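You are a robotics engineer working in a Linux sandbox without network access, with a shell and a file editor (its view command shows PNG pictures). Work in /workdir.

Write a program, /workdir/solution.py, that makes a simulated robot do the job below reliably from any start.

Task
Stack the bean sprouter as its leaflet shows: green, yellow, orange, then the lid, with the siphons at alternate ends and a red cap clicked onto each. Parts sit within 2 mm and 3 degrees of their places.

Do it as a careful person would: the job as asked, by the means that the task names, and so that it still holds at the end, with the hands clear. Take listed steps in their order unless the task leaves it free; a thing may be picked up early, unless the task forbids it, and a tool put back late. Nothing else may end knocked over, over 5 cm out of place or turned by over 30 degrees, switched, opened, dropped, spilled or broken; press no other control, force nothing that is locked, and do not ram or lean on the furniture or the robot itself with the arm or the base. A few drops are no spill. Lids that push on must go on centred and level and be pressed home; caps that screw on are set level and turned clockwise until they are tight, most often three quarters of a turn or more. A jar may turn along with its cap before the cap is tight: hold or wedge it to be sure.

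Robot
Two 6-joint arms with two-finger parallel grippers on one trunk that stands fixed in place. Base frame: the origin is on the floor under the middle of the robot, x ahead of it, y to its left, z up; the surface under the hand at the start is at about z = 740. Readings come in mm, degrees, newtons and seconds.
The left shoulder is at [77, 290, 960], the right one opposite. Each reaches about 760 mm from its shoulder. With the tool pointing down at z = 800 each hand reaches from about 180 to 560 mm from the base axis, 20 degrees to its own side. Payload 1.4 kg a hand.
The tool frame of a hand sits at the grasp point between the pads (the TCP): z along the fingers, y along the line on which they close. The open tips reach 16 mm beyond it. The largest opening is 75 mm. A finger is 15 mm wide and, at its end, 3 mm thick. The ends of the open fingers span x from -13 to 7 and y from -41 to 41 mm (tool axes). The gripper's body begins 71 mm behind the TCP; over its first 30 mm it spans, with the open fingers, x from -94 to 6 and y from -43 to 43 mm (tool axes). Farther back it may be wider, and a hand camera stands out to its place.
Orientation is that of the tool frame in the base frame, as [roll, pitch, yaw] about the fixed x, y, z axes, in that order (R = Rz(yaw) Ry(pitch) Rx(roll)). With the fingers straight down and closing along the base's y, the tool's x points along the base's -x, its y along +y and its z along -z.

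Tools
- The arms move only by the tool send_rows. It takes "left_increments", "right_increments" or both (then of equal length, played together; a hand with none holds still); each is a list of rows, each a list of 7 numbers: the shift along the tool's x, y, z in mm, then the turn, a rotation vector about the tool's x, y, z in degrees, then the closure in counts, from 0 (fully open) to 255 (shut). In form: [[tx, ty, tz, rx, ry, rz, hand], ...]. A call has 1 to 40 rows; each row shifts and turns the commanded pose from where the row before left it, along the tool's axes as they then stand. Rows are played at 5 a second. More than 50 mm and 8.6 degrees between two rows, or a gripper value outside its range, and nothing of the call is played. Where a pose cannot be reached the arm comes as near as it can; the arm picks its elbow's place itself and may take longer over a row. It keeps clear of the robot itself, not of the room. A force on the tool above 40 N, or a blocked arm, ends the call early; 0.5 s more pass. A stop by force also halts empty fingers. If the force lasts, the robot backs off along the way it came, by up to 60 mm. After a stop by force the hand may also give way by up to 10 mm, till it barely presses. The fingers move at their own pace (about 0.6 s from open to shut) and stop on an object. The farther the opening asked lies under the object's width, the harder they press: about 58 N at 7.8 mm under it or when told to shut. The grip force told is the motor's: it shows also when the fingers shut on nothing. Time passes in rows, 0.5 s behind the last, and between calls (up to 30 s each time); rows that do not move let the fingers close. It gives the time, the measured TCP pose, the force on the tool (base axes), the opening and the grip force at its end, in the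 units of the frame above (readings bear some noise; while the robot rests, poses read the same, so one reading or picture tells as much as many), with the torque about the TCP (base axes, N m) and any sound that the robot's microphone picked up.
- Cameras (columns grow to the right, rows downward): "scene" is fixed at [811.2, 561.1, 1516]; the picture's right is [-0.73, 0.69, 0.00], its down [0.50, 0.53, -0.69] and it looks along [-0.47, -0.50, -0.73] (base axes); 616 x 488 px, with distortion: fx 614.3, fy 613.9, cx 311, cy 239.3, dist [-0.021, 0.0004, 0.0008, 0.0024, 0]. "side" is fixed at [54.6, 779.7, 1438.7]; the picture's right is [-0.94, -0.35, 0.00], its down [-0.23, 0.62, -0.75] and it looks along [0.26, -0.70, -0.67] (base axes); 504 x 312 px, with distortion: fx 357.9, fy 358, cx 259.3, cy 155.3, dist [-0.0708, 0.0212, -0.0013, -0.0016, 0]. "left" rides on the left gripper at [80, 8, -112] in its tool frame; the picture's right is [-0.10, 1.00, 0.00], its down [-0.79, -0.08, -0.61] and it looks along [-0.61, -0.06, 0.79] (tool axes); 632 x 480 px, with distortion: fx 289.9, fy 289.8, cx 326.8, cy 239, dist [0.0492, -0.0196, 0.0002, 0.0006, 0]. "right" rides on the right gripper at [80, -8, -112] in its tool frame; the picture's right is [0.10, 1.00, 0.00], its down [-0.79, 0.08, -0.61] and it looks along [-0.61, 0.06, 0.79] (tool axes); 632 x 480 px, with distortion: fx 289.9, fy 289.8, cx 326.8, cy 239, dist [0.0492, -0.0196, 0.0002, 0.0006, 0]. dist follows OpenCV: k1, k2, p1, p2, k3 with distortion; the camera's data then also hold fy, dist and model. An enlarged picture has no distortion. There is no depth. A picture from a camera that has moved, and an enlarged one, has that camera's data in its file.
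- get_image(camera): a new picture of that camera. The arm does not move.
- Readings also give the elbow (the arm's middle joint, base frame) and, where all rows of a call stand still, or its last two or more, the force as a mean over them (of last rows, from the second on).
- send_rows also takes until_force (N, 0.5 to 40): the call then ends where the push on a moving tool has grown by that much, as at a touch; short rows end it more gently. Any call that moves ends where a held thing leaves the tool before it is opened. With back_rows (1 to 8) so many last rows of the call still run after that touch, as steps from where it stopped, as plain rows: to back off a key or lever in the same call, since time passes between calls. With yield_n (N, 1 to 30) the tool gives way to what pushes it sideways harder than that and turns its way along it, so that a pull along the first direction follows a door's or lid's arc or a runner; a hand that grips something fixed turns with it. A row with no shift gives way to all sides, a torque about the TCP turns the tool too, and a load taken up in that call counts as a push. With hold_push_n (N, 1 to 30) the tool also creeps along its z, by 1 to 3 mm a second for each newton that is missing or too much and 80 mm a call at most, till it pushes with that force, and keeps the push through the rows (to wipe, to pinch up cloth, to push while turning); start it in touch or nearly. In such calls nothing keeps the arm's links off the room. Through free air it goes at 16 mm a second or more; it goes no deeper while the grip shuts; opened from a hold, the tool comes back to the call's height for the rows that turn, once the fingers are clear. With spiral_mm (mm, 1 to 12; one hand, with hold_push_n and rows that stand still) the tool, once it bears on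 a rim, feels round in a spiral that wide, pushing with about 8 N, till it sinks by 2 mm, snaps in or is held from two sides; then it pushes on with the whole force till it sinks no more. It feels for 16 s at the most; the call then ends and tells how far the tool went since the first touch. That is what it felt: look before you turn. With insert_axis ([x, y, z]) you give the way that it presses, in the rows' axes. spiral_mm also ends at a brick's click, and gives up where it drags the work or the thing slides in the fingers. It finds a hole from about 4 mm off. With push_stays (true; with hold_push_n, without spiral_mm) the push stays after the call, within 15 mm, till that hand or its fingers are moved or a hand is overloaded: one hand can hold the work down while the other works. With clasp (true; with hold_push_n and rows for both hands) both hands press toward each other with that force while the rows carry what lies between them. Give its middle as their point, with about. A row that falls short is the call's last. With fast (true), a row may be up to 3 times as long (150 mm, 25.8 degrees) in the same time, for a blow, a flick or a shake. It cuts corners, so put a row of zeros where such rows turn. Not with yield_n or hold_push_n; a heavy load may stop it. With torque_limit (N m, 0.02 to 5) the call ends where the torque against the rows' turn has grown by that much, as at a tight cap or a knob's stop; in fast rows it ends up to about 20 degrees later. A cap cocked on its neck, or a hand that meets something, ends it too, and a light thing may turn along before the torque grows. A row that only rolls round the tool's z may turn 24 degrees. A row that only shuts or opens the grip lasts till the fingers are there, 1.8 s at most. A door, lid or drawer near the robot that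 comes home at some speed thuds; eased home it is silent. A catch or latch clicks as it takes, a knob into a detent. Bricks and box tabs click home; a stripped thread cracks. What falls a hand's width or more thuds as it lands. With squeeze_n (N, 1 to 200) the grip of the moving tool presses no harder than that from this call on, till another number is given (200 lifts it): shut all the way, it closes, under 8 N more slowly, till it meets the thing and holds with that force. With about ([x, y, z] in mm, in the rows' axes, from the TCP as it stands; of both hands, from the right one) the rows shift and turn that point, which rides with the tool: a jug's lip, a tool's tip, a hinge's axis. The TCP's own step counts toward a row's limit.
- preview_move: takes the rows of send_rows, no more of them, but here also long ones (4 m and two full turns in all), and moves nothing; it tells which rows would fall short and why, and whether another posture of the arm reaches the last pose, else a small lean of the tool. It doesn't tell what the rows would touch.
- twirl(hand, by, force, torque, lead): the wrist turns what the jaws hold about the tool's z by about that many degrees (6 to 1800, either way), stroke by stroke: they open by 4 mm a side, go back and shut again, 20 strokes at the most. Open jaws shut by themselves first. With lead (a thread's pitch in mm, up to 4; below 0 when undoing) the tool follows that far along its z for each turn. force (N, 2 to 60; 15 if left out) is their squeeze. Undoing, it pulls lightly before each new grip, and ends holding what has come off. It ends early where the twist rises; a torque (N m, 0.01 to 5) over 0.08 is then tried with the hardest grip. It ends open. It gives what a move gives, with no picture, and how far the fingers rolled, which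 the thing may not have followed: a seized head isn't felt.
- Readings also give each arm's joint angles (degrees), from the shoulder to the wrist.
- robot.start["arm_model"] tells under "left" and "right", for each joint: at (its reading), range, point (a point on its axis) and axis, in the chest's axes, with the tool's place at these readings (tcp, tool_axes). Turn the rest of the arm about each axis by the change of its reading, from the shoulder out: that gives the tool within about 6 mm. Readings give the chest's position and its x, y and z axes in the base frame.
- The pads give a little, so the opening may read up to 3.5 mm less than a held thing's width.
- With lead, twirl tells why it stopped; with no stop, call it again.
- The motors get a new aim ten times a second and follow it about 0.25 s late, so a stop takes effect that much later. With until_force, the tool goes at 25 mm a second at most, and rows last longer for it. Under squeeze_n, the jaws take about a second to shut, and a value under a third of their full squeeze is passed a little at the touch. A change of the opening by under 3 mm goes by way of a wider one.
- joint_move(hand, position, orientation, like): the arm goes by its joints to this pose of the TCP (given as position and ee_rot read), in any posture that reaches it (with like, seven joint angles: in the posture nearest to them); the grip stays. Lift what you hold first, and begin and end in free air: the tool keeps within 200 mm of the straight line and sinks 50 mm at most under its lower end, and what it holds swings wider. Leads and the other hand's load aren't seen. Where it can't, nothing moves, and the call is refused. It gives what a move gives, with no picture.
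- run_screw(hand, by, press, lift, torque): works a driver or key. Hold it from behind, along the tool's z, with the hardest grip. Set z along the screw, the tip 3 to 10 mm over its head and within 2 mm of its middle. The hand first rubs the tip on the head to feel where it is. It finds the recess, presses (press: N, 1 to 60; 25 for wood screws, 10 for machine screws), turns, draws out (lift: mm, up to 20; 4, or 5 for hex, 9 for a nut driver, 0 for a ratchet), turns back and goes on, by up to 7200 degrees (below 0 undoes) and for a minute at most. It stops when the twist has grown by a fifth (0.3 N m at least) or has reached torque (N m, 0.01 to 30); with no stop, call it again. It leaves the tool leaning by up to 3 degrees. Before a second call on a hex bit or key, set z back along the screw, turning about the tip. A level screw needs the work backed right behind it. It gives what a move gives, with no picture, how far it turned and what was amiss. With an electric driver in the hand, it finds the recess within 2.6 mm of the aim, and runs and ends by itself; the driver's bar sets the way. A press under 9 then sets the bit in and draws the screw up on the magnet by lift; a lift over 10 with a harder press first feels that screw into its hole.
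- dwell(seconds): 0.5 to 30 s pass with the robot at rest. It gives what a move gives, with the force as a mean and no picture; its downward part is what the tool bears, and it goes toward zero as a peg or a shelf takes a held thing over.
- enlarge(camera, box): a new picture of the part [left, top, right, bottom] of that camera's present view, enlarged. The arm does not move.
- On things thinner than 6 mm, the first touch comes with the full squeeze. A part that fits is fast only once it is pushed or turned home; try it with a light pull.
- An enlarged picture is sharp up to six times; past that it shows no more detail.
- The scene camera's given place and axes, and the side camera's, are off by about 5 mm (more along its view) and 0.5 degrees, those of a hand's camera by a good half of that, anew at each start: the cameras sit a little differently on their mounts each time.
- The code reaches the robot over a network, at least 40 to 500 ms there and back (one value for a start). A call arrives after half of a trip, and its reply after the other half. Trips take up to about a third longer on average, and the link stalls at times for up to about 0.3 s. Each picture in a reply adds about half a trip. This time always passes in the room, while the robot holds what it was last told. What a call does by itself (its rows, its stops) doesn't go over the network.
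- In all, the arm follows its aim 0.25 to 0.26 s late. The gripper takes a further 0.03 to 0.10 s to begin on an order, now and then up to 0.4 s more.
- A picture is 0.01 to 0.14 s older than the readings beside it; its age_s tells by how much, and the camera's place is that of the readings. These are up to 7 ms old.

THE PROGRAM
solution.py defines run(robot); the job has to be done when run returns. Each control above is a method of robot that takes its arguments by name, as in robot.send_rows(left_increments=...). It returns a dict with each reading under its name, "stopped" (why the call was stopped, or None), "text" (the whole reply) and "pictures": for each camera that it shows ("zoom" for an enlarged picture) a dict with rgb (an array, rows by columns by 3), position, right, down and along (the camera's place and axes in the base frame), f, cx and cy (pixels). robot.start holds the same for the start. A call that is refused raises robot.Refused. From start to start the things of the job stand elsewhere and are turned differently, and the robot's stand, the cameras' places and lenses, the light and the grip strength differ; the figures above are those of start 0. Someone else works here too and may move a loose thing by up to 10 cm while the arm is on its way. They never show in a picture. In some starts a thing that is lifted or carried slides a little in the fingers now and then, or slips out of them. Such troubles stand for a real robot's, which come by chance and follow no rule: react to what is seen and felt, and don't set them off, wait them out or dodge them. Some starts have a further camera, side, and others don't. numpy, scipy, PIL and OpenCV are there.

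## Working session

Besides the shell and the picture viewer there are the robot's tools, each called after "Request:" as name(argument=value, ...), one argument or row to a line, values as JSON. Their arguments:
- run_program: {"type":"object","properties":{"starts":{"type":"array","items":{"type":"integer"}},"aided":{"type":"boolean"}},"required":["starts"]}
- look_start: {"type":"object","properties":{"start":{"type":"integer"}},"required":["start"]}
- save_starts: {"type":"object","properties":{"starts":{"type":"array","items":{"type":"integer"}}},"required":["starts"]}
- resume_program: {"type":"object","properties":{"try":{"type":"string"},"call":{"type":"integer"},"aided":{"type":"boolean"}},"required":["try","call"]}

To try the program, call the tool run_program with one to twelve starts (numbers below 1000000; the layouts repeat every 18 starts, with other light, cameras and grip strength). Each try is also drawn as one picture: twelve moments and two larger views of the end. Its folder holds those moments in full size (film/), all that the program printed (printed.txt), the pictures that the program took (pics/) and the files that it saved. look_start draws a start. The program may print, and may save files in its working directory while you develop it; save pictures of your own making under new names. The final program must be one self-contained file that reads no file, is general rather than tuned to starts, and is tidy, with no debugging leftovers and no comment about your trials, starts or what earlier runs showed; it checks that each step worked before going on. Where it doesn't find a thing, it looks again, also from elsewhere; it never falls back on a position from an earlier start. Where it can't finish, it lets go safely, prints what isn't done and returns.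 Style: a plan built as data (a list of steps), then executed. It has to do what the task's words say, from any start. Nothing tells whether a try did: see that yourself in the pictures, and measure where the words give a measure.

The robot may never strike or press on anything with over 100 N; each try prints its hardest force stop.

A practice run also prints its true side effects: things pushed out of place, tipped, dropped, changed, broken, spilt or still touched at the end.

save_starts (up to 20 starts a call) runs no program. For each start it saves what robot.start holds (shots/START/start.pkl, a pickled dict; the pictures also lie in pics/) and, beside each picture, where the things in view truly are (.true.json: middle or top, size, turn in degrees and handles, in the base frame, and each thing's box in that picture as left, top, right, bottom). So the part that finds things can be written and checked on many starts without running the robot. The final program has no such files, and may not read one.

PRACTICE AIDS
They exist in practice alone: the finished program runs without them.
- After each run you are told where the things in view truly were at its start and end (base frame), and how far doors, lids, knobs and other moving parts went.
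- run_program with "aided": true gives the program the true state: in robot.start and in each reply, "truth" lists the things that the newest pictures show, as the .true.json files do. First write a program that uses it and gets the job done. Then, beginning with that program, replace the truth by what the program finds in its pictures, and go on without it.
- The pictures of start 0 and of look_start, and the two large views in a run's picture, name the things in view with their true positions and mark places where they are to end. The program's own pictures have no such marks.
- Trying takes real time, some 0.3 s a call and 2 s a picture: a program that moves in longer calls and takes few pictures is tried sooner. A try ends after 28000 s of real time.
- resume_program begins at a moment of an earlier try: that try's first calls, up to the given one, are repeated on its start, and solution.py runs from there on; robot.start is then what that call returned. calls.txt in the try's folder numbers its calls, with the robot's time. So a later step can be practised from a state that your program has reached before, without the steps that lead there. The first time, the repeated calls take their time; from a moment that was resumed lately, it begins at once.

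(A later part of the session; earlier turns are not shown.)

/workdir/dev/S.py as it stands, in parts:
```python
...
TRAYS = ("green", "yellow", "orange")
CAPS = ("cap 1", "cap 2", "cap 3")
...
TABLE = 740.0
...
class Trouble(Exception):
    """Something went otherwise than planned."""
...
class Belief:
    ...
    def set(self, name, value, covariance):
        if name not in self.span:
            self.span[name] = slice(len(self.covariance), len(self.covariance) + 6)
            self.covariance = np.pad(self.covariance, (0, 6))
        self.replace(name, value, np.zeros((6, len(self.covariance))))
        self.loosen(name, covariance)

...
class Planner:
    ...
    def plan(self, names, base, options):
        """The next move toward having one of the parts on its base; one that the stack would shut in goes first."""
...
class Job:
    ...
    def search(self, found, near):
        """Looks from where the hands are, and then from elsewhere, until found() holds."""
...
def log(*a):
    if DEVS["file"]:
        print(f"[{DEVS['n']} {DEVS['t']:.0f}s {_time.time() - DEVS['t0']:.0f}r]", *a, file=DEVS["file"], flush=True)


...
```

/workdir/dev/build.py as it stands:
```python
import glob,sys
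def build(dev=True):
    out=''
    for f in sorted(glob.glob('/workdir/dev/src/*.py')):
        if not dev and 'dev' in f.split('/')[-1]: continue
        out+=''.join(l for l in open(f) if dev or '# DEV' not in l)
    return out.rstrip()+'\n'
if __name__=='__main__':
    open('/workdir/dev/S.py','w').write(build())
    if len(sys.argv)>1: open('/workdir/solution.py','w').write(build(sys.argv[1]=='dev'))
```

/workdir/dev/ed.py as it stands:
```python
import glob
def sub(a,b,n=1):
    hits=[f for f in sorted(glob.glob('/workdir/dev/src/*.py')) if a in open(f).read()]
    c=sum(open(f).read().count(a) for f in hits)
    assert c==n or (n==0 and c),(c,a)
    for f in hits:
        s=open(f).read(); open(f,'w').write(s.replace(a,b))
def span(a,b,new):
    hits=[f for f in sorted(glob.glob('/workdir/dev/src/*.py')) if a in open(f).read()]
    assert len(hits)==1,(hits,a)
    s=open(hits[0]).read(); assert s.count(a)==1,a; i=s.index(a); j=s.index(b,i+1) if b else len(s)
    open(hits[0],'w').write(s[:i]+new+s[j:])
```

```bash
cd /workdir/dev; cat sf.py | head -20; ./lg 38_98 0 60 '  rows' | grep -E " lid |missing|MOVE" | cut -c1-160 | head -30; python3 sf.py 38_98:54,50 38_90:15 33_50:9
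```

```text
from util import *
ims=[]
for a in sys.argv[1:]:
    r,ns=a.split(':')
    for n in ns.split(','):
        v,args,f0,tr=loadfit(r,n); f=fit_pose(v,*args); im=draw(v)
        cv2.putText(im,f'{r}:{n} {v.camera} {args[0]} {f.support:.2f} {f.seen:.2f} {f.surprise:.1f}',(5,22),0,.7,(255,255,0),2); ims.append(im)
mont(ims,3 if len(ims)>4 else 2,sc=.75 if len(ims)>4 else 1)
7 fit#13 scene lid sup 1.00 seen 0.50 sur 0.1 sc 0.6 d [0.5 -0.9 0 0 0 1.6] true [230 -25 756] 100 tilt 0 err [229 167.3 0]
8 fit#14 scene lid sup 1.00 seen 0.41 sur 0.1 sc 0.5 d [-2.8 -2.9 0 0 0 0.3] true [230 -25 756] 100 tilt 0 err [11.4 -3.2 0]
8 fit#15 scene lid sup 0.54 seen 1.00 sur 0.2 sc 0.7 d [-1.2 2.4 -0.4 0 0 0.7] true [230 -25 756] 100 tilt 0 err [465.6 341.8 -0.4]
9 fit#16 scene lid sup 0.51 seen 1.00 sur 0.1 sc 2.3 d [-1.6 2.8 -0.6 0 0 0.8] true [230 -25 756] 100 tilt 0 err [465.2 341.4 -0.6]
14 fit#31 side lid sup 0.72 seen 0.97 sur 0.3 sc 0.4 d [7.8 -1 -0.3 0 0 0.3] true [230 -25 756] 100 tilt 0 err [7.6 -1.1 -0.3]
15 fit#32 side lid sup 0.70 seen 0.97 sur 0.9 sc 2.1 d [0.7 -0.5 -1.7 -0.1 0 0.4] true [230 -25 756] 100 tilt 0 err [8.3 -8.2 -1.7]
15 fit#33 side lid sup 0.47 seen 1.00 sur 0.8 sc 0.2 d [-2.2 -8.1 1.8 -0.1 0 -3.1] true [230 -25 756] 100 tilt 0 err [158.5 -517.3 1.8]
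16 fit#34 side lid sup 0.26 seen 1.00 sur 0.6 sc 1.5 d [2.9 0.2 0.5 0 0 -8.7] true [230 -25 756] 100 tilt 0 err [162.9 -508.6 0.5]
19 fit#49 left lid sup 0.52 seen 0.62 sur 1.4 sc 0.7 d [0.6 -0.2 -2.7 0 -0.2 2] true [230 -25 756] 100 tilt 0 err [251.6 223.4 -2.7]
20 fit#50 left lid sup 0.65 seen 0.77 sur 0.3 sc 2.8 d [-0.7 0.6 -0.5 0 0 1.6] true [230 -25 756] 100 tilt 0 err [252.5 222.2 -0.5]
20 fit#51 left lid sup 0.34 seen 0.29 sur 0.2 sc 0.5 d [-1.4 -2.4 -0.4 0 0 -1.3] true [230 -25 756] 100 tilt 0 err [394.6 -259.4 -0.4]
20 fit#52 left lid sup 0.35 seen 0.62 sur 1.4 sc 0.7 d [-2.9 0.7 -2.5 0 -0.2 1.8] true [230 -25 756] 100 tilt 0 err [238.7 165.5 -2.5]
20 fit#53 left lid sup 0.80 seen 0.57 sur 0.6 sc 0.7 d [3.2 -0.5 1.1 -0.1 0 -0.3] true [230 -25 756] 100 tilt 0 err [280.5 606.2 1.1]
21 fit#54 left lid sup 0.79 seen 0.59 sur 0.2 sc 3.4 d [3.9 -1.4 0.1 0 0 0.1] true [230 -25 756] 100 tilt 0 err [281.4 606.9 0.1]
23 missing set()
24 fit#72 left lid sup 0.80 seen 0.57 sur 0.4 sc 0.7 d [-0.4 0.4 0.5 0 0 0] true [230 -25 756] 100 tilt 0 err [282.2 606.4 0.5]
24 fit#78 left lid sup 0.80 seen 0.57 sur 0.6 sc 0.7 d [-0.9 1.1 1.2 -0.1 0 0] true [230 -25 756] 100 tilt 0 err [281.3 605.9 1.2]
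24 fit#79 left lid sup 1.00 seen 0.57 sur 1 sc 0.7 d [-2.4 3.2 3 -0.6 0 -0.4] true [230 -25 756] 100 tilt 0 err [279.1 604.3 3]
24 loosened lid left lid
24 fit#83 left lid sup 0.97 seen 0.57 sur 0.7 sc 0.7 d [-1.2 0.8 1.1 -0.1 0 0] true [230 -25 756] 100 tilt 0 err [280.4 605.2 1.2]
26 MOVE green left cost 0.8 base dish grasp [-1.5 -53.5 37] lean 0 q [-35 20 133 27 90 45] [12 52 66 61 90 89] to [461.5 173.7 778] off [-0.1 0.3 -1.2 -1.1 0.1 
35 fit#111 left lid sup 0.16 seen 0.36 sur 0.4 sc 0.8 d [0.2 0.1 -0.4 0.1 0 0.1] true [230 -25 756] 100 tilt 0 err [280.3 607.7 -0.3]
35 fit#116 left lid sup 0.21 seen 0.35 sur 0.6 sc 0.8 d [1.1 3.3 -2.3 0.5 -0.1 0.2] true [230 -25 756] 100 tilt 0 err [277.2 608.6 -2.2]
35 fit#117 left lid sup 0.12 seen 0.33 sur 0.7 sc 0.8 d [-6.3 1.9 -3.3 0.4 0.5 -0.5] true [230 -25 756] 100 tilt 0 err [278.5 601.3 -3.3]
41 fit#129 left lid sup 0.12 seen 0.35 sur 0 sc 0.9 d [0 0 0 0 0 0] true [230 -25 756] 100 tilt 0 err [279.7 607.9 0.1]
41 fit#134 left lid sup 0.17 seen 0.30 sur 1.1 sc 0.9 d [-4.4 5.7 -7 1.1 0.6 -0.2] true [230 -25 756] 100 tilt 0 err [274.4 603.7 -6.9]
41 fit#135 left lid sup 0.24 seen 0.31 sur 1.1 sc 0.9 d [-0.8 7 -4.6 0.9 0.2 -3.7] true [230 -25 756] 100 tilt 0 err [273 607.2 -4.6]
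48 fit#147 left lid sup 0.02 seen 0.20 sur 0.2 sc 0.9 d [-0.2 0 -0.1 0 0 0] true [230 -25 756] 100 tilt 0 err [279.5 607.9 0]
48 fit#152 left lid sup 0.04 seen 0.27 sur 1.1 sc 0.9 d [-3.9 4.9 -6.5 1.1 0.5 -0.2] true [230 -25 756] 100 tilt 0 err [274.9 604.3 -6.4]
48 fit#153 left lid sup 0.05 seen 0.28 sur 1.5 sc 0.9 d [-3.4 9.4 -7.4 1.3 0.5 -2.1] true [230 -25 756] 100 tilt 0 err [270.5 604.8 -7.4]
```

View /workdir/pics/a.png

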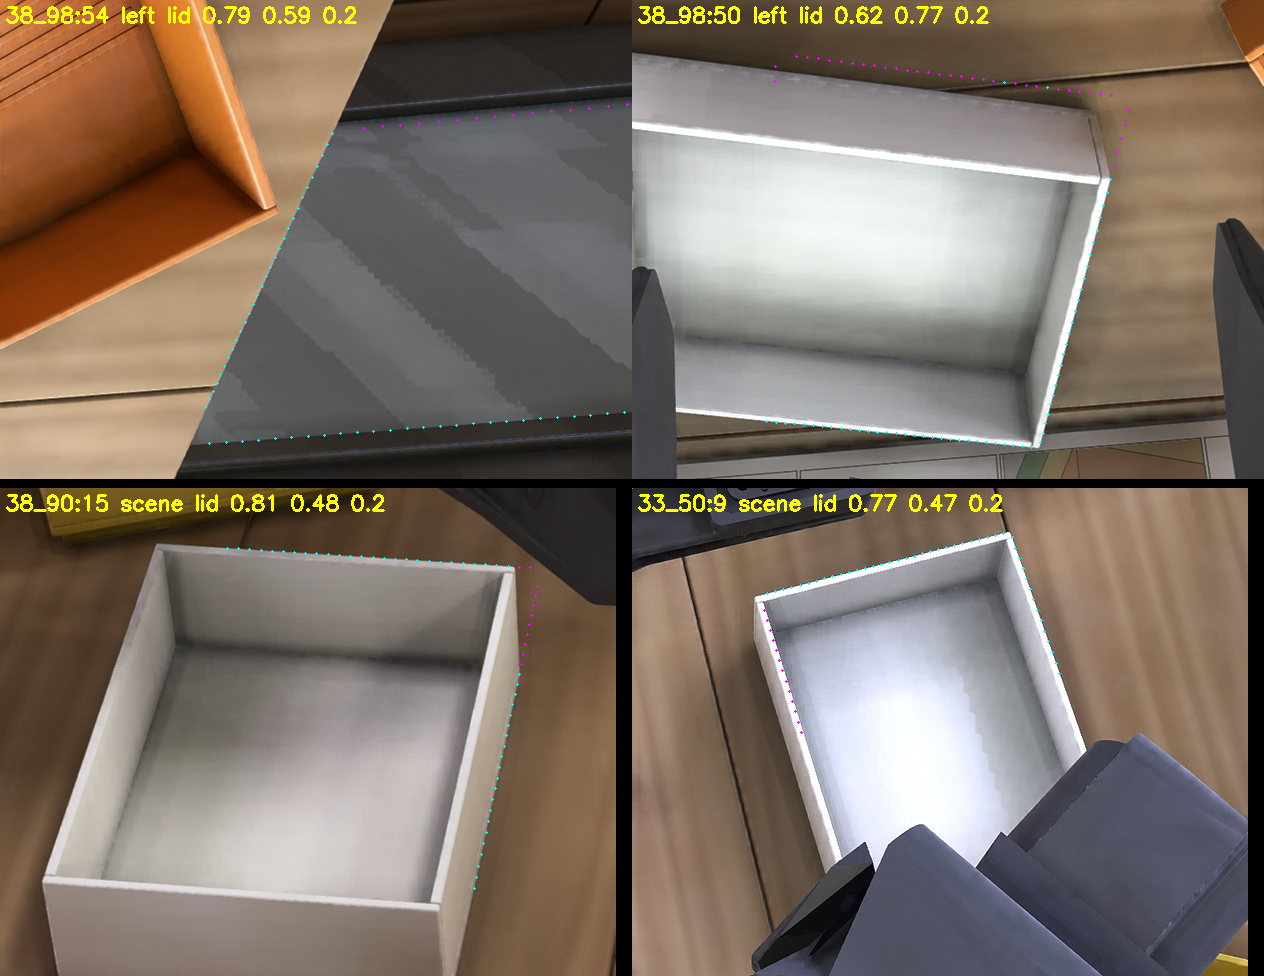

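```bash
cd /workdir/dev; python3 - <<'EOF'
import glob,re,numpy as np
for kind in ('lid','dish'):
  T=[];F=[]
  for f in sorted(glob.glob('/workdir/runs/0[23]*/log.txt')):
    if int(f.split('/')[3][:3])<26: continue
    for l in open(f):
        if 'MOVE' in l: break
        m=re.search(r'fit#(\d+) (\w+) (%s) sup (\S+) seen (\S+) sur (\S+) sc (\S+) .*err \[([^]]*)\]'%kind,l)
        if m and float(m[7])>1.2:
            e=np.linalg.norm([float(x) for x in m[8].split()][:2])
            (F if e>30 else T).append((round(float(m[4])*float(m[5]),2),float(m[4])))
  T=np.array(T); print(kind,len(T),'true product pct',np.percentile(T[:,0],[5,10,25,50]),'support',np.percentile(T[:,1],[5,10,25,50]),'\n false',len(F),sorted(F)[-9:])
EOF
```

```text
lid 119 true product pct [0.4   0.44  0.565 0.76 ] support [0.73  0.776 0.93  0.99 ] 
 false 28 [(0.47, 0.47), (0.47, 0.47), (0.47, 0.79), (0.49, 0.51), (0.5, 0.59), (0.5, 0.65), (0.51, 0.51), (0.51, 0.51), (0.53, 0.53)]
dish 123 true product pct [0.253 0.372 0.575 0.86 ] support [0.791 0.822 0.895 0.95 ] 
 false 41 [(0.32, 0.34), (0.32, 0.35), (0.32, 0.46), (0.33, 0.33), (0.34, 0.34), (0.39, 0.39), (0.41, 0.41), (0.43, 0.46), (0.46, 0.46)]
```

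```bash
cd /workdir/dev; python3 - <<'EOF'
from ed import sub
sub('''def agreement(fits):''','''def convincing(name, fit):
    """Whether a fit is good enough to know a part by; two sides of the plain lid would fit any pale corner."""
    if name == "lid" and fit.support * fit.seen < 0.62:
        return False
    return fit.support > (0.72 if name in TRAYS else 0.77) and fit.seen > 0.45 and fit.surprise < 5


def agreement(fits):''')
sub('''            if fit.support < (0.72 if name in TRAYS else 0.77) or fit.seen < 0.45 or fit.surprise > 5:
''','''            if not convincing(name, fit):
''')
sub('''        apart = 13 if name in CAPS else 30
''','''        apart = 13 if name in CAPS else 95 if name == "lid" and T[2, 3] == TABLE else 30
''')
sub('''        move = self.planner.plan([name for name in names if name in self.world.known], step.base, options)
''','''        move = self.planner.plan([name for name in names if name in self.world.known], step.base, options)
        if move is None:
            self.world.known -= set(names)
            raise Trouble(f"no grasp brings {names[0]} nearer to its place")
''')
sub('''        raise Trouble(f"no grasp brings {names[0]} nearer to its place")

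    def carry''','''        return None

    def carry''')
sub('''"""The next move toward having one of the parts on its base; one that the stack would shut in goes first."""''','''"""The next move, if any, toward having one of the parts on its base; one near the stack goes first."""''')
EOF
python3 build.py dev
```

```text
(no output)
```

Request:
run_program(
  starts=[90,98,99,100,101,102,103,104,105,106,107,108],
  aided=true,
)

```text
start 90: the program ran to its end; ended at 476 s after 461 calls; force stops 0; side effects: none; picture: runs/039_start90/film.png
truly, at the start (base frame, mm): sprouter drip dish middle [411.0, 46.0, 763.0], turned 89.0 degrees; green seed tray middle [313.0, 353.0, 762.0], turned 70.0 degrees; yellow seed tray middle [489.0, -167.0, 762.0], turned 112.0 degrees; orange seed tray middle [542.0, 311.0, 762.0], turned -121.0 degrees; sprouter lid middle [301.0, -152.0, 756.0], turned 134.0 degrees; siphon cap middle [316.0, 200.0, 750.0], turned -49.0 degrees; siphon cap middle [266.0, 156.0, 750.0], turned 11.0 degrees; siphon cap middle [253.0, 108.0, 750.0], turned 77.0 degrees; cone disc middle [354.0, -375.0, 771.0], turned -90.0 degrees; cone disc middle [264.0, -375.0, 771.0], turned -90.0 degrees; red sealing ring middle [454.0, -370.0, 761.0], turned -90.0 degrees; sprouter leaflet middle [690.0, -30.0, 873.0], turned -91.0 degrees; cone disc middle [354.0, -470.0, 771.0], turned -90.0 degrees; cone disc middle [264.0, -470.0, 771.0], turned -90.0 degrees; drying board middle [364.0, -470.0, 760.0], turned -90.0 degrees; drum hood middle [454.0, -470.0, 777.0], turned -90.0 degrees
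truly, at the end (base frame, mm): sprouter drip dish middle [411.0, 46.0, 763.0], turned 89.0 degrees; green seed tray middle [411.0, 45.0, 800.0], turned -91.0 degrees; yellow seed tray middle [412.0, 45.0, 836.0], turned 89.0 degrees; orange seed tray middle [412.0, 45.0, 872.0], turned -91.0 degrees; sprouter lid middle [412.0, 45.0, 902.0], turned 89.0 degrees; siphon cap middle [411.0, 3.0, 801.0], turned 10.0 degrees; siphon cap middle [412.0, 87.0, 837.0], turned -153.0 degrees; siphon cap middle [412.0, 3.0, 873.0], turned -118.0 degrees; sprouter leaflet middle [690.0, -30.0, 873.0], turned -91.0 degrees; cone disc middle [354.0, -375.0, 771.0], turned -90.0 degrees; cone disc middle [264.0, -375.0, 771.0], turned -90.0 degrees; red sealing ring middle [454.0, -370.0, 761.0], turned -90.0 degrees
green on dish: 0.6 mm and 0.3 degrees off
cap on green: clicked
yellow on green: 0.8 mm and 0.1 degrees off
cap on yellow: clicked
orange on yellow: 0.7 mm and 0.0 degrees off
cap on orange: clicked
lid on orange: 0.4 mm and 0.0 degrees off
The sprouter is stacked.

start 98: the program ran to its end; ended at 621 s after 604 calls; force stops 0; side effects: none; picture: runs/039_start98/film.png
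truly, at the start (base frame, mm): sprouter drip dish middle [449.0, 173.0, 763.0], turned -104.0 degrees; green seed tray middle [214.0, 423.0, 762.0], turned 79.0 degrees; yellow seed tray middle [435.0, -130.0, 762.0], turned -147.0 degrees; orange seed tray middle [414.0, 382.0, 762.0], turned 32.0 degrees; sprouter lid middle [230.0, -25.0, 756.0], turned 100.0 degrees; siphon cap middle [238.0, 224.0, 750.0], turned -39.0 degrees; siphon cap middle [233.0, 124.0, 750.0], turned 172.0 degrees; siphon cap middle [227.0, 179.0, 750.0], turned -49.0 degrees; cone disc middle [304.0, -325.0, 771.0], turned -90.0 degrees; red sealing ring middle [404.0, -320.0, 761.0], turned -90.0 degrees; cone disc middle [214.0, -325.0, 771.0], turned -90.0 degrees; sprouter leaflet middle [648.0, 178.0, 873.0], turned -89.0 degrees; cone disc middle [304.0, -420.0, 771.0], turned -90.0 degrees; drum hood middle [404.0, -420.0, 777.0], turned -90.0 degrees; drying board middle [314.0, -420.0, 760.0], turned -90.0 degrees; cone disc middle [214.0, -420.0, 771.0], turned -90.0 degrees
truly, at the end (base frame, mm): sprouter drip dish middle [449.0, 173.0, 763.0], turned -104.0 degrees; green seed tray middle [449.0, 173.0, 800.0], turned 76.0 degrees; yellow seed tray middle [448.0, 174.0, 836.0], turned -104.0 degrees; orange seed tray middle [448.0, 173.0, 872.0], turned 76.0 degrees; sprouter lid middle [448.0, 173.0, 902.0], turned -103.0 degrees; siphon cap middle [458.0, 214.0, 873.0], turned -171.0 degrees; siphon cap middle [439.0, 133.0, 837.0], turned -37.0 degrees; siphon cap middle [459.0, 214.0, 801.0], turned -32.0 degrees; sprouter leaflet middle [648.0, 178.0, 873.0], turned -89.0 degrees; red sealing ring middle [404.0, -320.0, 761.0], turned -90.0 degrees; cone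 disc middle [304.0, -325.0, 771.0], turned -90.0 degrees
green on dish: 0.4 mm and 0.1 degrees off
cap onto green: cap 3 not seen where expected
cap on green: clicked
yellow on green: 0.5 mm and 0.2 degrees off
cap on yellow: clicked
orange on yellow: 0.6 mm and 0.1 degrees off
cap on orange: clicked
lid on orange: 0.4 mm and 0.2 degrees off
The sprouter is stacked.

start 99: the program ran to its end; ended at 629 s after 502 calls; force stops 0; side effects: none; picture: runs/039_start99/film.png
truly, at the start (base frame, mm): sprouter drip dish middle [410.0, 157.0, 763.0], turned -43.0 degrees; green seed tray middle [325.0, 363.0, 762.0], turned 102.0 degrees; yellow seed tray middle [448.0, -45.0, 762.0], turned -95.0 degrees; orange seed tray middle [495.0, 403.0, 762.0], turned 89.0 degrees; sprouter lid middle [300.0, -81.0, 756.0], turned 96.0 degrees; siphon cap middle [209.0, 350.0, 750.0], turned 172.0 degrees; siphon cap middle [281.0, 218.0, 750.0], turned 142.0 degrees; siphon cap middle [240.0, 151.0, 750.0], turned 91.0 degrees; cone disc middle [264.0, -275.0, 771.0], turned -90.0 degrees; cone disc middle [354.0, -275.0, 771.0], turned -90.0 degrees; red sealing ring middle [454.0, -270.0, 761.0], turned -90.0 degrees; cone disc middle [264.0, -370.0, 771.0], turned -90.0 degrees; cone disc middle [354.0, -370.0, 771.0], turned -90.0 degrees; drying board middle [364.0, -370.0, 760.0], turned -90.0 degrees; sprouter leaflet middle [687.0, 169.0, 873.0], turned -91.0 degrees; drum hood middle [454.0, -370.0, 777.0], turned -90.0 degrees
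truly, at the end (base frame, mm): sprouter drip dish middle [410.0, 157.0, 763.0], turned -43.0 degrees; green seed tray middle [411.0, 157.0, 800.0], turned 137.0 degrees; yellow seed tray middle [410.0, 158.0, 836.0], turned -43.0 degrees; orange seed tray middle [410.0, 158.0, 872.0], turned 136.0 degrees; sprouter lid middle [409.0, 158.0, 902.0], turned 136.0 degrees; siphon cap middle [380.0, 187.0, 873.0], turned -7.0 degrees; siphon cap middle [380.0, 186.0, 801.0], turned 53.0 degrees; siphon cap middle [441.0, 129.0, 837.0], turned -133.0 degrees; cone disc middle [354.0, -275.0, 771.0], turned -90.0 degrees; red sealing ring middle [454.0, -270.0, 761.0], turned -90.0 degrees; cone disc middle [264.0, -275.0, 771.0], turned -90.0 degrees; sprouter leaflet middle [687.0, 169.0, 873.0], turned -91.0 degrees; drum hood middle [454.0, -370.0, 777.0], turned -90.0 degrees; cone disc middle [354.0, -370.0, 771.0], turned -90.0 degrees; drying board middle [364.0, -370.0, 760.0], turned -90.0 degrees; cone disc middle [264.0, -370.0, 771.0], turned -90.0 degrees
green on dish: 0.4 mm and 0.1 degrees off
cap on green: clicked
yellow on green: 0.5 mm and 0.1 degrees off
cap on yellow: clicked
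orange on yellow: 0.4 mm and 0.2 degrees off
cap on orange: clicked
lid on orange: 0.6 mm and 0.1 degrees off
The sprouter is stacked.

start 100: the program ran to its end; ended at 426 s after 487 calls; force stops 0; side effects: none; picture: runs/039_start100/film.png
truly, at the start (base frame, mm): sprouter drip dish middle [427.0, 63.0, 763.0], turned 180.0 degrees; green seed tray middle [334.0, 262.0, 762.0], turned 79.0 degrees; yellow seed tray middle [525.0, -178.0, 762.0], turned -71.0 degrees; orange seed tray middle [529.0, 297.0, 762.0], turned -156.0 degrees; sprouter lid middle [327.0, -147.0, 756.0], turned -66.0 degrees; siphon cap middle [453.0, 156.0, 750.0], turned -48.0 degrees; siphon cap middle [313.0, 33.0, 750.0], turned -14.0 degrees; siphon cap middle [256.0, -1.0, 750.0], turned 45.0 degrees; cone disc middle [314.0, -375.0, 771.0], turned -90.0 degrees; cone disc middle [404.0, -375.0, 771.0], turned -90.0 degrees; cone disc middle [314.0, -470.0, 771.0], turned -90.0 degrees; red sealing ring middle [504.0, -370.0, 761.0], turned -90.0 degrees; cone disc middle [404.0, -470.0, 771.0], turned -90.0 degrees; drying board middle [414.0, -470.0, 760.0], turned -90.0 degrees; drum hood middle [504.0, -470.0, 777.0], turned -90.0 degrees
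truly, at the end (base frame, mm): sprouter drip dish middle [427.0, 63.0, 763.0], turned 180.0 degrees; green seed tray middle [427.0, 63.0, 800.0], turned -180.0 degrees; yellow seed tray middle [428.0, 64.0, 836.0], turned 0.0 degrees; orange seed tray middle [428.0, 63.0, 872.0], turned -180.0 degrees; sprouter lid middle [428.0, 63.0, 902.0], turned 0.0 degrees; siphon cap middle [470.0, 64.0, 837.0], turned 104.0 degrees; siphon cap middle [385.0, 63.0, 801.0], turned 106.0 degrees; siphon cap middle [386.0, 63.0, 873.0], turned 151.0 degrees; cone disc middle [314.0, -375.0, 771.0], turned -90.0 degrees; sprouter leaflet middle [761.0, 72.0, 873.0], turned -83.0 degrees; red sealing ring middle [504.0, -370.0, 761.0], turned -90.0 degrees
green on dish: 0.6 mm and 0.4 degrees off
cap on green: clicked
yellow on green: 0.7 mm and 0.1 degrees off
cap on yellow: clicked
orange on yellow: 0.7 mm and 0.1 degrees off
cap on orange: clicked
lid on orange: 0.4 mm and 0.3 degrees off
The sprouter is stacked.

start 101: the program ran to its end; ended at 443 s after 482 calls; force stops 0; side effects: none; picture: runs/039_start101/film.png
truly, at the start (base frame, mm): sprouter drip dish middle [549.0, 212.0, 763.0], turned 63.0 degrees; green seed tray middle [419.0, 474.0, 762.0], turned 15.0 degrees; yellow seed tray middle [614.0, -81.0, 762.0], turned -161.0 degrees; orange seed tray middle [661.0, 430.0, 762.0], turned -179.0 degrees; sprouter lid middle [423.0, -85.0, 756.0], turned -118.0 degrees; siphon cap middle [395.0, 243.0, 750.0], turned 94.0 degrees; siphon cap middle [469.0, 70.0, 750.0], turned -60.0 degrees; siphon cap middle [430.0, 164.0, 750.0], turned -159.0 degrees; cone disc middle [414.0, -275.0, 771.0], turned -90.0 degrees; cone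 disc middle [504.0, -275.0, 771.0], turned -90.0 degrees; cone disc middle [414.0, -370.0, 771.0], turned -90.0 degrees; cone disc middle [504.0, -370.0, 771.0], turned -90.0 degrees; red sealing ring middle [604.0, -270.0, 761.0], turned -90.0 degrees; drying board middle [514.0, -370.0, 760.0], turned -90.0 degrees; cone disc middle [414.0, -465.0, 771.0], turned -90.0 degrees; drum hood middle [604.0, -370.0, 777.0], turned -90.0 degrees
truly, at the end (base frame, mm): sprouter drip dish middle [549.0, 212.0, 763.0], turned 63.0 degrees; green seed tray middle [549.0, 211.0, 800.0], turned 63.0 degrees; yellow seed tray middle [548.0, 211.0, 836.0], turned -117.0 degrees; orange seed tray middle [549.0, 212.0, 872.0], turned 63.0 degrees; sprouter lid middle [549.0, 212.0, 902.0], turned -117.0 degrees; siphon cap middle [530.0, 174.0, 837.0], turned -83.0 degrees; sprouter leaflet middle [826.0, 117.0, 873.0], turned -92.0 degrees
green on dish: 0.4 mm and 0.3 degrees off
cap on green: clicked
yellow on green: 0.2 mm and 0.1 degrees off
cap on yellow: clicked
orange on yellow: 0.5 mm and 0.0 degrees off
cap on orange: clicked
lid on orange: 0.7 mm and 0.2 degrees off
The sprouter is stacked.

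start 102: the program ran to its end; ended at 934 s after 645 calls; force stops 0; side effects: none; picture: runs/039_start102/film.png
truly, at the start (base frame, mm): sprouter drip dish middle [515.0, 235.0, 763.0], turned -93.0 degrees; green seed tray middle [323.0, 369.0, 762.0], turned 48.0 degrees; yellow seed tray middle [535.0, -12.0, 762.0], turned 83.0 degrees; orange seed tray middle [515.0, 413.0, 762.0], turned 98.0 degrees; sprouter lid middle [350.0, -135.0, 756.0], turned 117.0 degrees; siphon cap middle [417.0, 247.0, 750.0], turned -96.0 degrees; siphon cap middle [529.0, 128.0, 750.0], turned -67.0 degrees; siphon cap middle [286.0, 122.0, 750.0], turned 157.0 degrees; cone disc middle [314.0, -325.0, 771.0], turned -90.0 degrees; cone disc middle [404.0, -325.0, 771.0], turned -90.0 degrees; red sealing ring middle [504.0, -320.0, 761.0], turned -90.0 degrees; cone disc middle [314.0, -420.0, 771.0], turned -90.0 degrees; cone disc middle [404.0, -420.0, 771.0], turned -90.0 degrees; drying board middle [414.0, -420.0, 760.0], turned -90.0 degrees; drum hood middle [504.0, -420.0, 777.0], turned -90.0 degrees
truly, at the end (base frame, mm): sprouter drip dish middle [515.0, 235.0, 763.0], turned -93.0 degrees; green seed tray middle [514.0, 235.0, 800.0], turned -93.0 degrees; yellow seed tray middle [514.0, 235.0, 836.0], turned 87.0 degrees; orange seed tray middle [515.0, 234.0, 872.0], turned -93.0 degrees; sprouter lid middle [515.0, 234.0, 902.0], turned 87.0 degrees; siphon cap middle [517.0, 277.0, 837.0], turned -69.0 degrees; siphon cap middle [512.0, 193.0, 801.0], turned 110.0 degrees; siphon cap middle [513.0, 192.0, 873.0], turned -57.0 degrees; sprouter leaflet middle [748.0, 178.0, 873.0], turned -83.0 degrees
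green on dish: 0.3 mm and 0.3 degrees off
cap on green: clicked
yellow on green: 0.6 mm and 0.1 degrees off
cap on yellow: clicked
orange on yellow: 0.5 mm and 0.0 degrees off
cap on orange: clicked
lid on orange: 0.4 mm and 0.1 degrees off
The sprouter is stacked.

start 103: the program ran to its end; ended at 447 s after 482 calls; force stops 0; side effects: none; picture: runs/039_start103/film.png
truly, at the start (base frame, mm): sprouter drip dish middle [424.0, 198.0, 763.0], turned 3.0 degrees; green seed tray middle [313.0, 397.0, 762.0], turned -68.0 degrees; yellow seed tray middle [563.0, 27.0, 762.0], turned -92.0 degrees; orange seed tray middle [533.0, 368.0, 762.0], turned 11.0 degrees; sprouter lid middle [366.0, -115.0, 756.0], turned -174.0 degrees; siphon cap middle [373.0, 94.0, 750.0], turned -35.0 degrees; siphon cap middle [273.0, 196.0, 750.0], turned -123.0 degrees; siphon cap middle [430.0, 46.0, 750.0], turned 149.0 degrees; cone disc middle [314.0, -275.0, 771.0], turned -90.0 degrees; cone disc middle [404.0, -275.0, 771.0], turned -90.0 degrees; cone disc middle [314.0, -370.0, 771.0], turned -90.0 degrees; red sealing ring middle [504.0, -270.0, 761.0], turned -90.0 degrees; cone disc middle [404.0, -370.0, 771.0], turned -90.0 degrees; drying board middle [414.0, -370.0, 760.0], turned -90.0 degrees
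truly, at the end (base frame, mm): sprouter drip dish middle [424.0, 198.0, 763.0], turned 3.0 degrees; green seed tray middle [424.0, 197.0, 800.0], turned 3.0 degrees; yellow seed tray middle [424.0, 197.0, 836.0], turned -177.0 degrees; orange seed tray middle [424.0, 198.0, 872.0], turned 3.0 degrees; sprouter lid middle [423.0, 198.0, 902.0], turned -177.0 degrees; siphon cap middle [466.0, 200.0, 801.0], turned -106.0 degrees; siphon cap middle [382.0, 195.0, 837.0], turned -45.0 degrees; siphon cap middle [466.0, 200.0, 873.0], turned 107.0 degrees; cone disc middle [314.0, -275.0, 771.0], turned -90.0 degrees; cone disc middle [404.0, -275.0, 771.0], turned -90.0 degrees; sprouter leaflet middle [744.0, 203.0, 873.0], turned -88.0 degrees; red sealing ring middle [504.0, -270.0, 761.0], turned -90.0 degrees
green on dish: 0.7 mm and 0.1 degrees off
cap on green: clicked
yellow on green: 0.6 mm and 0.1 degrees off
cap on yellow: clicked
orange on yellow: 0.9 mm and 0.0 degrees off
cap on orange: clicked
lid on orange: 0.4 mm and 0.0 degrees off
The sprouter is stacked.

start 104: the program ran to its end; ended at 467 s after 475 calls; force stops 0; side effects: none; picture: runs/039_start104/film.png
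truly, at the start (base frame, mm): sprouter drip dish middle [443.0, 119.0, 763.0], turned -87.0 degrees; green seed tray middle [303.0, 317.0, 762.0], turned -90.0 degrees; yellow seed tray middle [528.0, -79.0, 762.0], turned -116.0 degrees; orange seed tray middle [491.0, 330.0, 762.0], turned -86.0 degrees; sprouter lid middle [356.0, -91.0, 756.0], turned -85.0 degrees; siphon cap middle [311.0, 134.0, 750.0], turned -7.0 degrees; siphon cap middle [292.0, 57.0, 750.0], turned -94.0 degrees; siphon cap middle [256.0, -20.0, 750.0], turned -49.0 degrees; cone disc middle [314.0, -325.0, 771.0], turned -90.0 degrees; cone disc middle [404.0, -325.0, 771.0], turned -90.0 degrees; red sealing ring middle [504.0, -320.0, 761.0], turned -90.0 degrees; cone disc middle [314.0, -420.0, 771.0], turned -90.0 degrees; cone disc middle [404.0, -420.0, 771.0], turned -90.0 degrees; drying board middle [414.0, -420.0, 760.0], turned -90.0 degrees; drum hood middle [504.0, -420.0, 777.0], turned -90.0 degrees
truly, at the end (base frame, mm): sprouter drip dish middle [443.0, 119.0, 763.0], turned -87.0 degrees; green seed tray middle [444.0, 119.0, 800.0], turned 93.0 degrees; yellow seed tray middle [444.0, 120.0, 836.0], turned -88.0 degrees; orange seed tray middle [444.0, 120.0, 872.0], turned 92.0 degrees; sprouter lid middle [444.0, 119.0, 902.0], turned -88.0 degrees; siphon cap middle [442.0, 161.0, 801.0], turned 71.0 degrees; siphon cap middle [446.0, 78.0, 837.0], turned 30.0 degrees; siphon cap middle [443.0, 162.0, 873.0], turned -75.0 degrees; sprouter leaflet middle [751.0, 188.0, 873.0], turned -83.0 degrees; cone disc middle [314.0, -325.0, 771.0], turned -90.0 degrees; cone disc middle [404.0, -325.0, 771.0], turned -90.0 degrees
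green onto dish: green not seen where expected
green on dish: 0.8 mm and 0.0 degrees off
cap on green: clicked
yellow on green: 0.3 mm and 0.0 degrees off
cap on yellow: clicked
orange on yellow: 0.5 mm and 0.2 degrees off
cap on orange: clicked
lid on orange: 0.4 mm and 0.3 degrees off
The sprouter is stacked.

start 105: the program ran to its end; ended at 525 s after 428 calls; force stops 0; side effects: none; picture: runs/039_start105/film.png
truly, at the start (base frame, mm): sprouter drip dish middle [452.0, 57.0, 763.0], turned 1.0 degrees; green seed tray middle [307.0, 257.0, 762.0], turned -97.0 degrees; yellow seed tray middle [512.0, -161.0, 762.0], turned -120.0 degrees; orange seed tray middle [472.0, 302.0, 762.0], turned 108.0 degrees; sprouter lid middle [314.0, -252.0, 756.0], turned 81.0 degrees; siphon cap middle [307.0, 27.0, 750.0], turned -160.0 degrees; siphon cap middle [289.0, 87.0, 750.0], turned -160.0 degrees; siphon cap middle [333.0, -42.0, 750.0], turned -3.0 degrees; cone disc middle [264.0, -425.0, 771.0], turned -90.0 degrees; cone disc middle [354.0, -425.0, 771.0], turned -90.0 degrees; red sealing ring middle [454.0, -420.0, 761.0], turned -90.0 degrees
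truly, at the end (base frame, mm): sprouter drip dish middle [452.0, 57.0, 763.0], turned 1.0 degrees; green seed tray middle [452.0, 57.0, 800.0], turned -178.0 degrees; yellow seed tray middle [451.0, 57.0, 836.0], turned 2.0 degrees; orange seed tray middle [452.0, 57.0, 872.0], turned -179.0 degrees; sprouter lid middle [452.0, 56.0, 902.0], turned 1.0 degrees; siphon cap middle [493.0, 58.0, 837.0], turned -54.0 degrees; siphon cap middle [410.0, 56.0, 873.0], turned -23.0 degrees; siphon cap middle [410.0, 56.0, 801.0], turned 29.0 degrees; sprouter leaflet middle [716.0, 72.0, 873.0], turned -91.0 degrees
green on dish: 0.1 mm and 0.2 degrees off
cap on green: clicked
yellow on green: 0.3 mm and 0.1 degrees off
cap on yellow: clicked
orange on yellow: 0.1 mm and 0.1 degrees off
cap on orange: clicked
lid on orange: 0.6 mm and 0.0 degrees off
The sprouter is stacked.

start 106: the program ran to its end; ended at 515 s after 545 calls; force stops 0; side effects: none; picture: runs/039_start106/film.png
truly, at the start (base frame, mm): sprouter drip dish middle [385.0, 158.0, 763.0], turned -2.0 degrees; green seed tray middle [251.0, 314.0, 762.0], turned -87.0 degrees; yellow seed tray middle [459.0, -17.0, 762.0], turned 99.0 degrees; orange seed tray middle [507.0, 369.0, 762.0], turned 91.0 degrees; sprouter lid middle [258.0, -40.0, 756.0], turned -86.0 degrees; siphon cap middle [276.0, 99.0, 750.0], turned -22.0 degrees; siphon cap middle [207.0, 120.0, 750.0], turned -8.0 degrees; siphon cap middle [282.0, 180.0, 750.0], turned -170.0 degrees; cone disc middle [264.0, -325.0, 771.0], turned -90.0 degrees; cone disc middle [354.0, -325.0, 771.0], turned -90.0 degrees; red sealing ring middle [454.0, -320.0, 761.0], turned -90.0 degrees; sprouter leaflet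 middle [659.0, 38.0, 873.0], turned -93.0 degrees; cone disc middle [264.0, -420.0, 771.0], turned -90.0 degrees; cone disc middle [354.0, -420.0, 771.0], turned -90.0 degrees
truly, at the end (base frame, mm): sprouter drip dish middle [385.0, 158.0, 763.0], turned -2.0 degrees; green seed tray middle [384.0, 157.0, 800.0], turned -2.0 degrees; yellow seed tray middle [384.0, 158.0, 836.0], turned 178.0 degrees; orange seed tray middle [385.0, 158.0, 872.0], turned -2.0 degrees; sprouter lid middle [384.0, 159.0, 902.0], turned -2.0 degrees; siphon cap middle [426.0, 156.0, 801.0], turned -23.0 degrees; siphon cap middle [427.0, 157.0, 873.0], turned -53.0 degrees; sprouter leaflet middle [659.0, 38.0, 873.0], turned -93.0 degrees; cone disc middle [354.0, -325.0, 771.0], turned -90.0 degrees; cone disc middle [264.0, -325.0, 771.0], turned -90.0 degrees; red sealing ring middle [454.0, -320.0, 761.0], turned -90.0 degrees
green on dish: 0.5 mm and 0.2 degrees off
cap on green: clicked
yellow on green: 0.5 mm and 0.0 degrees off
cap on yellow: clicked
orange on yellow: 0.4 mm and 0.0 degrees off
cap on orange: clicked
lid on orange: 1.0 mm and 0.1 degrees off
The sprouter is stacked.

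start 107: the program ran to its end; ended at 635 s after 594 calls; force stops 0; side effects: none; picture: runs/039_start107/film.png
truly, at the start (base frame, mm): sprouter drip dish middle [384.0, -4.0, 763.0], turned -63.0 degrees; green seed tray middle [289.0, 234.0, 762.0], turned 14.0 degrees; yellow seed tray middle [479.0, -204.0, 762.0], turned -90.0 degrees; orange seed tray middle [465.0, 296.0, 762.0], turned -101.0 degrees; sprouter lid middle [319.0, -210.0, 756.0], turned 116.0 degrees; siphon cap middle [253.0, 107.0, 750.0], turned -93.0 degrees; siphon cap middle [195.0, 48.0, 750.0], turned 104.0 degrees; siphon cap middle [205.0, -5.0, 750.0], turned 34.0 degrees; cone disc middle [264.0, -425.0, 771.0], turned -90.0 degrees; cone disc middle [354.0, -425.0, 771.0], turned -90.0 degrees; red sealing ring middle [454.0, -420.0, 761.0], turned -90.0 degrees; cone disc middle [264.0, -520.0, 771.0], turned -90.0 degrees; cone disc middle [354.0, -520.0, 771.0], turned -90.0 degrees; drying board middle [364.0, -520.0, 760.0], turned -90.0 degrees; drum hood middle [454.0, -520.0, 777.0], turned -90.0 degrees; white parting disc middle [354.0, -615.0, 781.0], turned -90.0 degrees
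truly, at the end (base frame, mm): sprouter drip dish middle [384.0, -4.0, 763.0], turned -63.0 degrees; green seed tray middle [384.0, -4.0, 800.0], turned -63.0 degrees; yellow seed tray middle [384.0, -4.0, 836.0], turned 117.0 degrees; orange seed tray middle [385.0, -4.0, 872.0], turned -63.0 degrees; sprouter lid middle [384.0, -4.0, 902.0], turned 117.0 degrees; siphon cap middle [403.0, -41.0, 801.0], turned -96.0 degrees; siphon cap middle [365.0, 34.0, 837.0], turned 10.0 degrees; siphon cap middle [404.0, -41.0, 873.0], turned 150.0 degrees; sprouter leaflet middle [678.0, 9.0, 873.0], turned -91.0 degrees; cone disc middle [354.0, -425.0, 771.0], turned -90.0 degrees; red sealing ring middle [454.0, -420.0, 761.0], turned -90.0 degrees; cone disc middle [264.0, -425.0, 771.0], turned -90.0 degrees
green on dish: 0.1 mm and 0.2 degrees off
cap on green: clicked
yellow onto green: yellow not seen where expected
yellow on green: 0.3 mm and 0.1 degrees off
cap on yellow: clicked
orange on yellow: 0.6 mm and 0.2 degrees off
cap on orange: clicked
lid on orange: 0.2 mm and 0.2 degrees off
The sprouter is stacked.

start 108: the program ran to its end; ended at 412 s after 484 calls; force stops 0; side effects: none; picture: runs/039_start108/film.png
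truly, at the start (base frame, mm): sprouter drip dish middle [411.0, 46.0, 763.0], turned 89.0 degrees; green seed tray middle [313.0, 353.0, 762.0], turned 70.0 degrees; yellow seed tray middle [489.0, -167.0, 762.0], turned 112.0 degrees; orange seed tray middle [542.0, 311.0, 762.0], turned -121.0 degrees; sprouter lid middle [301.0, -152.0, 756.0], turned 134.0 degrees; siphon cap middle [316.0, 200.0, 750.0], turned -49.0 degrees; siphon cap middle [266.0, 156.0, 750.0], turned 11.0 degrees; siphon cap middle [253.0, 108.0, 750.0], turned 77.0 degrees; cone disc middle [264.0, -375.0, 771.0], turned -90.0 degrees; cone disc middle [354.0, -375.0, 771.0], turned -90.0 degrees; red sealing ring middle [454.0, -370.0, 761.0], turned -90.0 degrees; cone disc middle [264.0, -470.0, 771.0], turned -90.0 degrees; cone disc middle [354.0, -470.0, 771.0], turned -90.0 degrees; drying board middle [364.0, -470.0, 760.0], turned -90.0 degrees; sprouter leaflet middle [690.0, -30.0, 873.0], turned -91.0 degrees; drum hood middle [454.0, -470.0, 777.0], turned -90.0 degrees
truly, at the end (base frame, mm): sprouter drip dish middle [411.0, 46.0, 763.0], turned 89.0 degrees; green seed tray middle [412.0, 46.0, 800.0], turned -91.0 degrees; yellow seed tray middle [412.0, 46.0, 836.0], turned 89.0 degrees; orange seed tray middle [412.0, 46.0, 872.0], turned -91.0 degrees; sprouter lid middle [412.0, 46.0, 902.0], turned 89.0 degrees; siphon cap middle [411.0, 4.0, 801.0], turned 10.0 degrees; siphon cap middle [413.0, 88.0, 837.0], turned -35.0 degrees; siphon cap middle [411.0, 4.0, 873.0], turned 77.0 degrees; sprouter leaflet middle [690.0, -30.0, 873.0], turned -91.0 degrees; cone disc middle [354.0, -375.0, 771.0], turned -90.0 degrees; cone disc middle [264.0, -375.0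, 771.0], turned -90.0 degrees
green on dish: 0.3 mm and 0.1 degrees off
cap on green: clicked
yellow onto green: yellow not seen where expected
yellow on green: 1.1 mm and 0.1 degrees off
cap on yellow: clicked
orange on yellow: 0.1 mm and 0.2 degrees off
cap on orange: clicked
lid on orange: 0.4 mm and 0.2 degrees off
The sprouter is stacked.
```

```bash
cd /workdir && python3 dev/build.py final && wc solution.py && awk 'length>120' solution.py | wc -l && grep -n -i -E "DEV|truth|sabot|open\(|imwrite|pickle" solution.py | head; python3 -m py_compile solution.py && echo ok; cp solution.py dev/final_040.py
```

```text
  2028  12454 101291 solution.py
0
882:    def reopen(self, tray):
1966:        self.assemble(Step(step.base, self.world.reopen(step.base)))
1985:                    world.reopen(name)
ok
```

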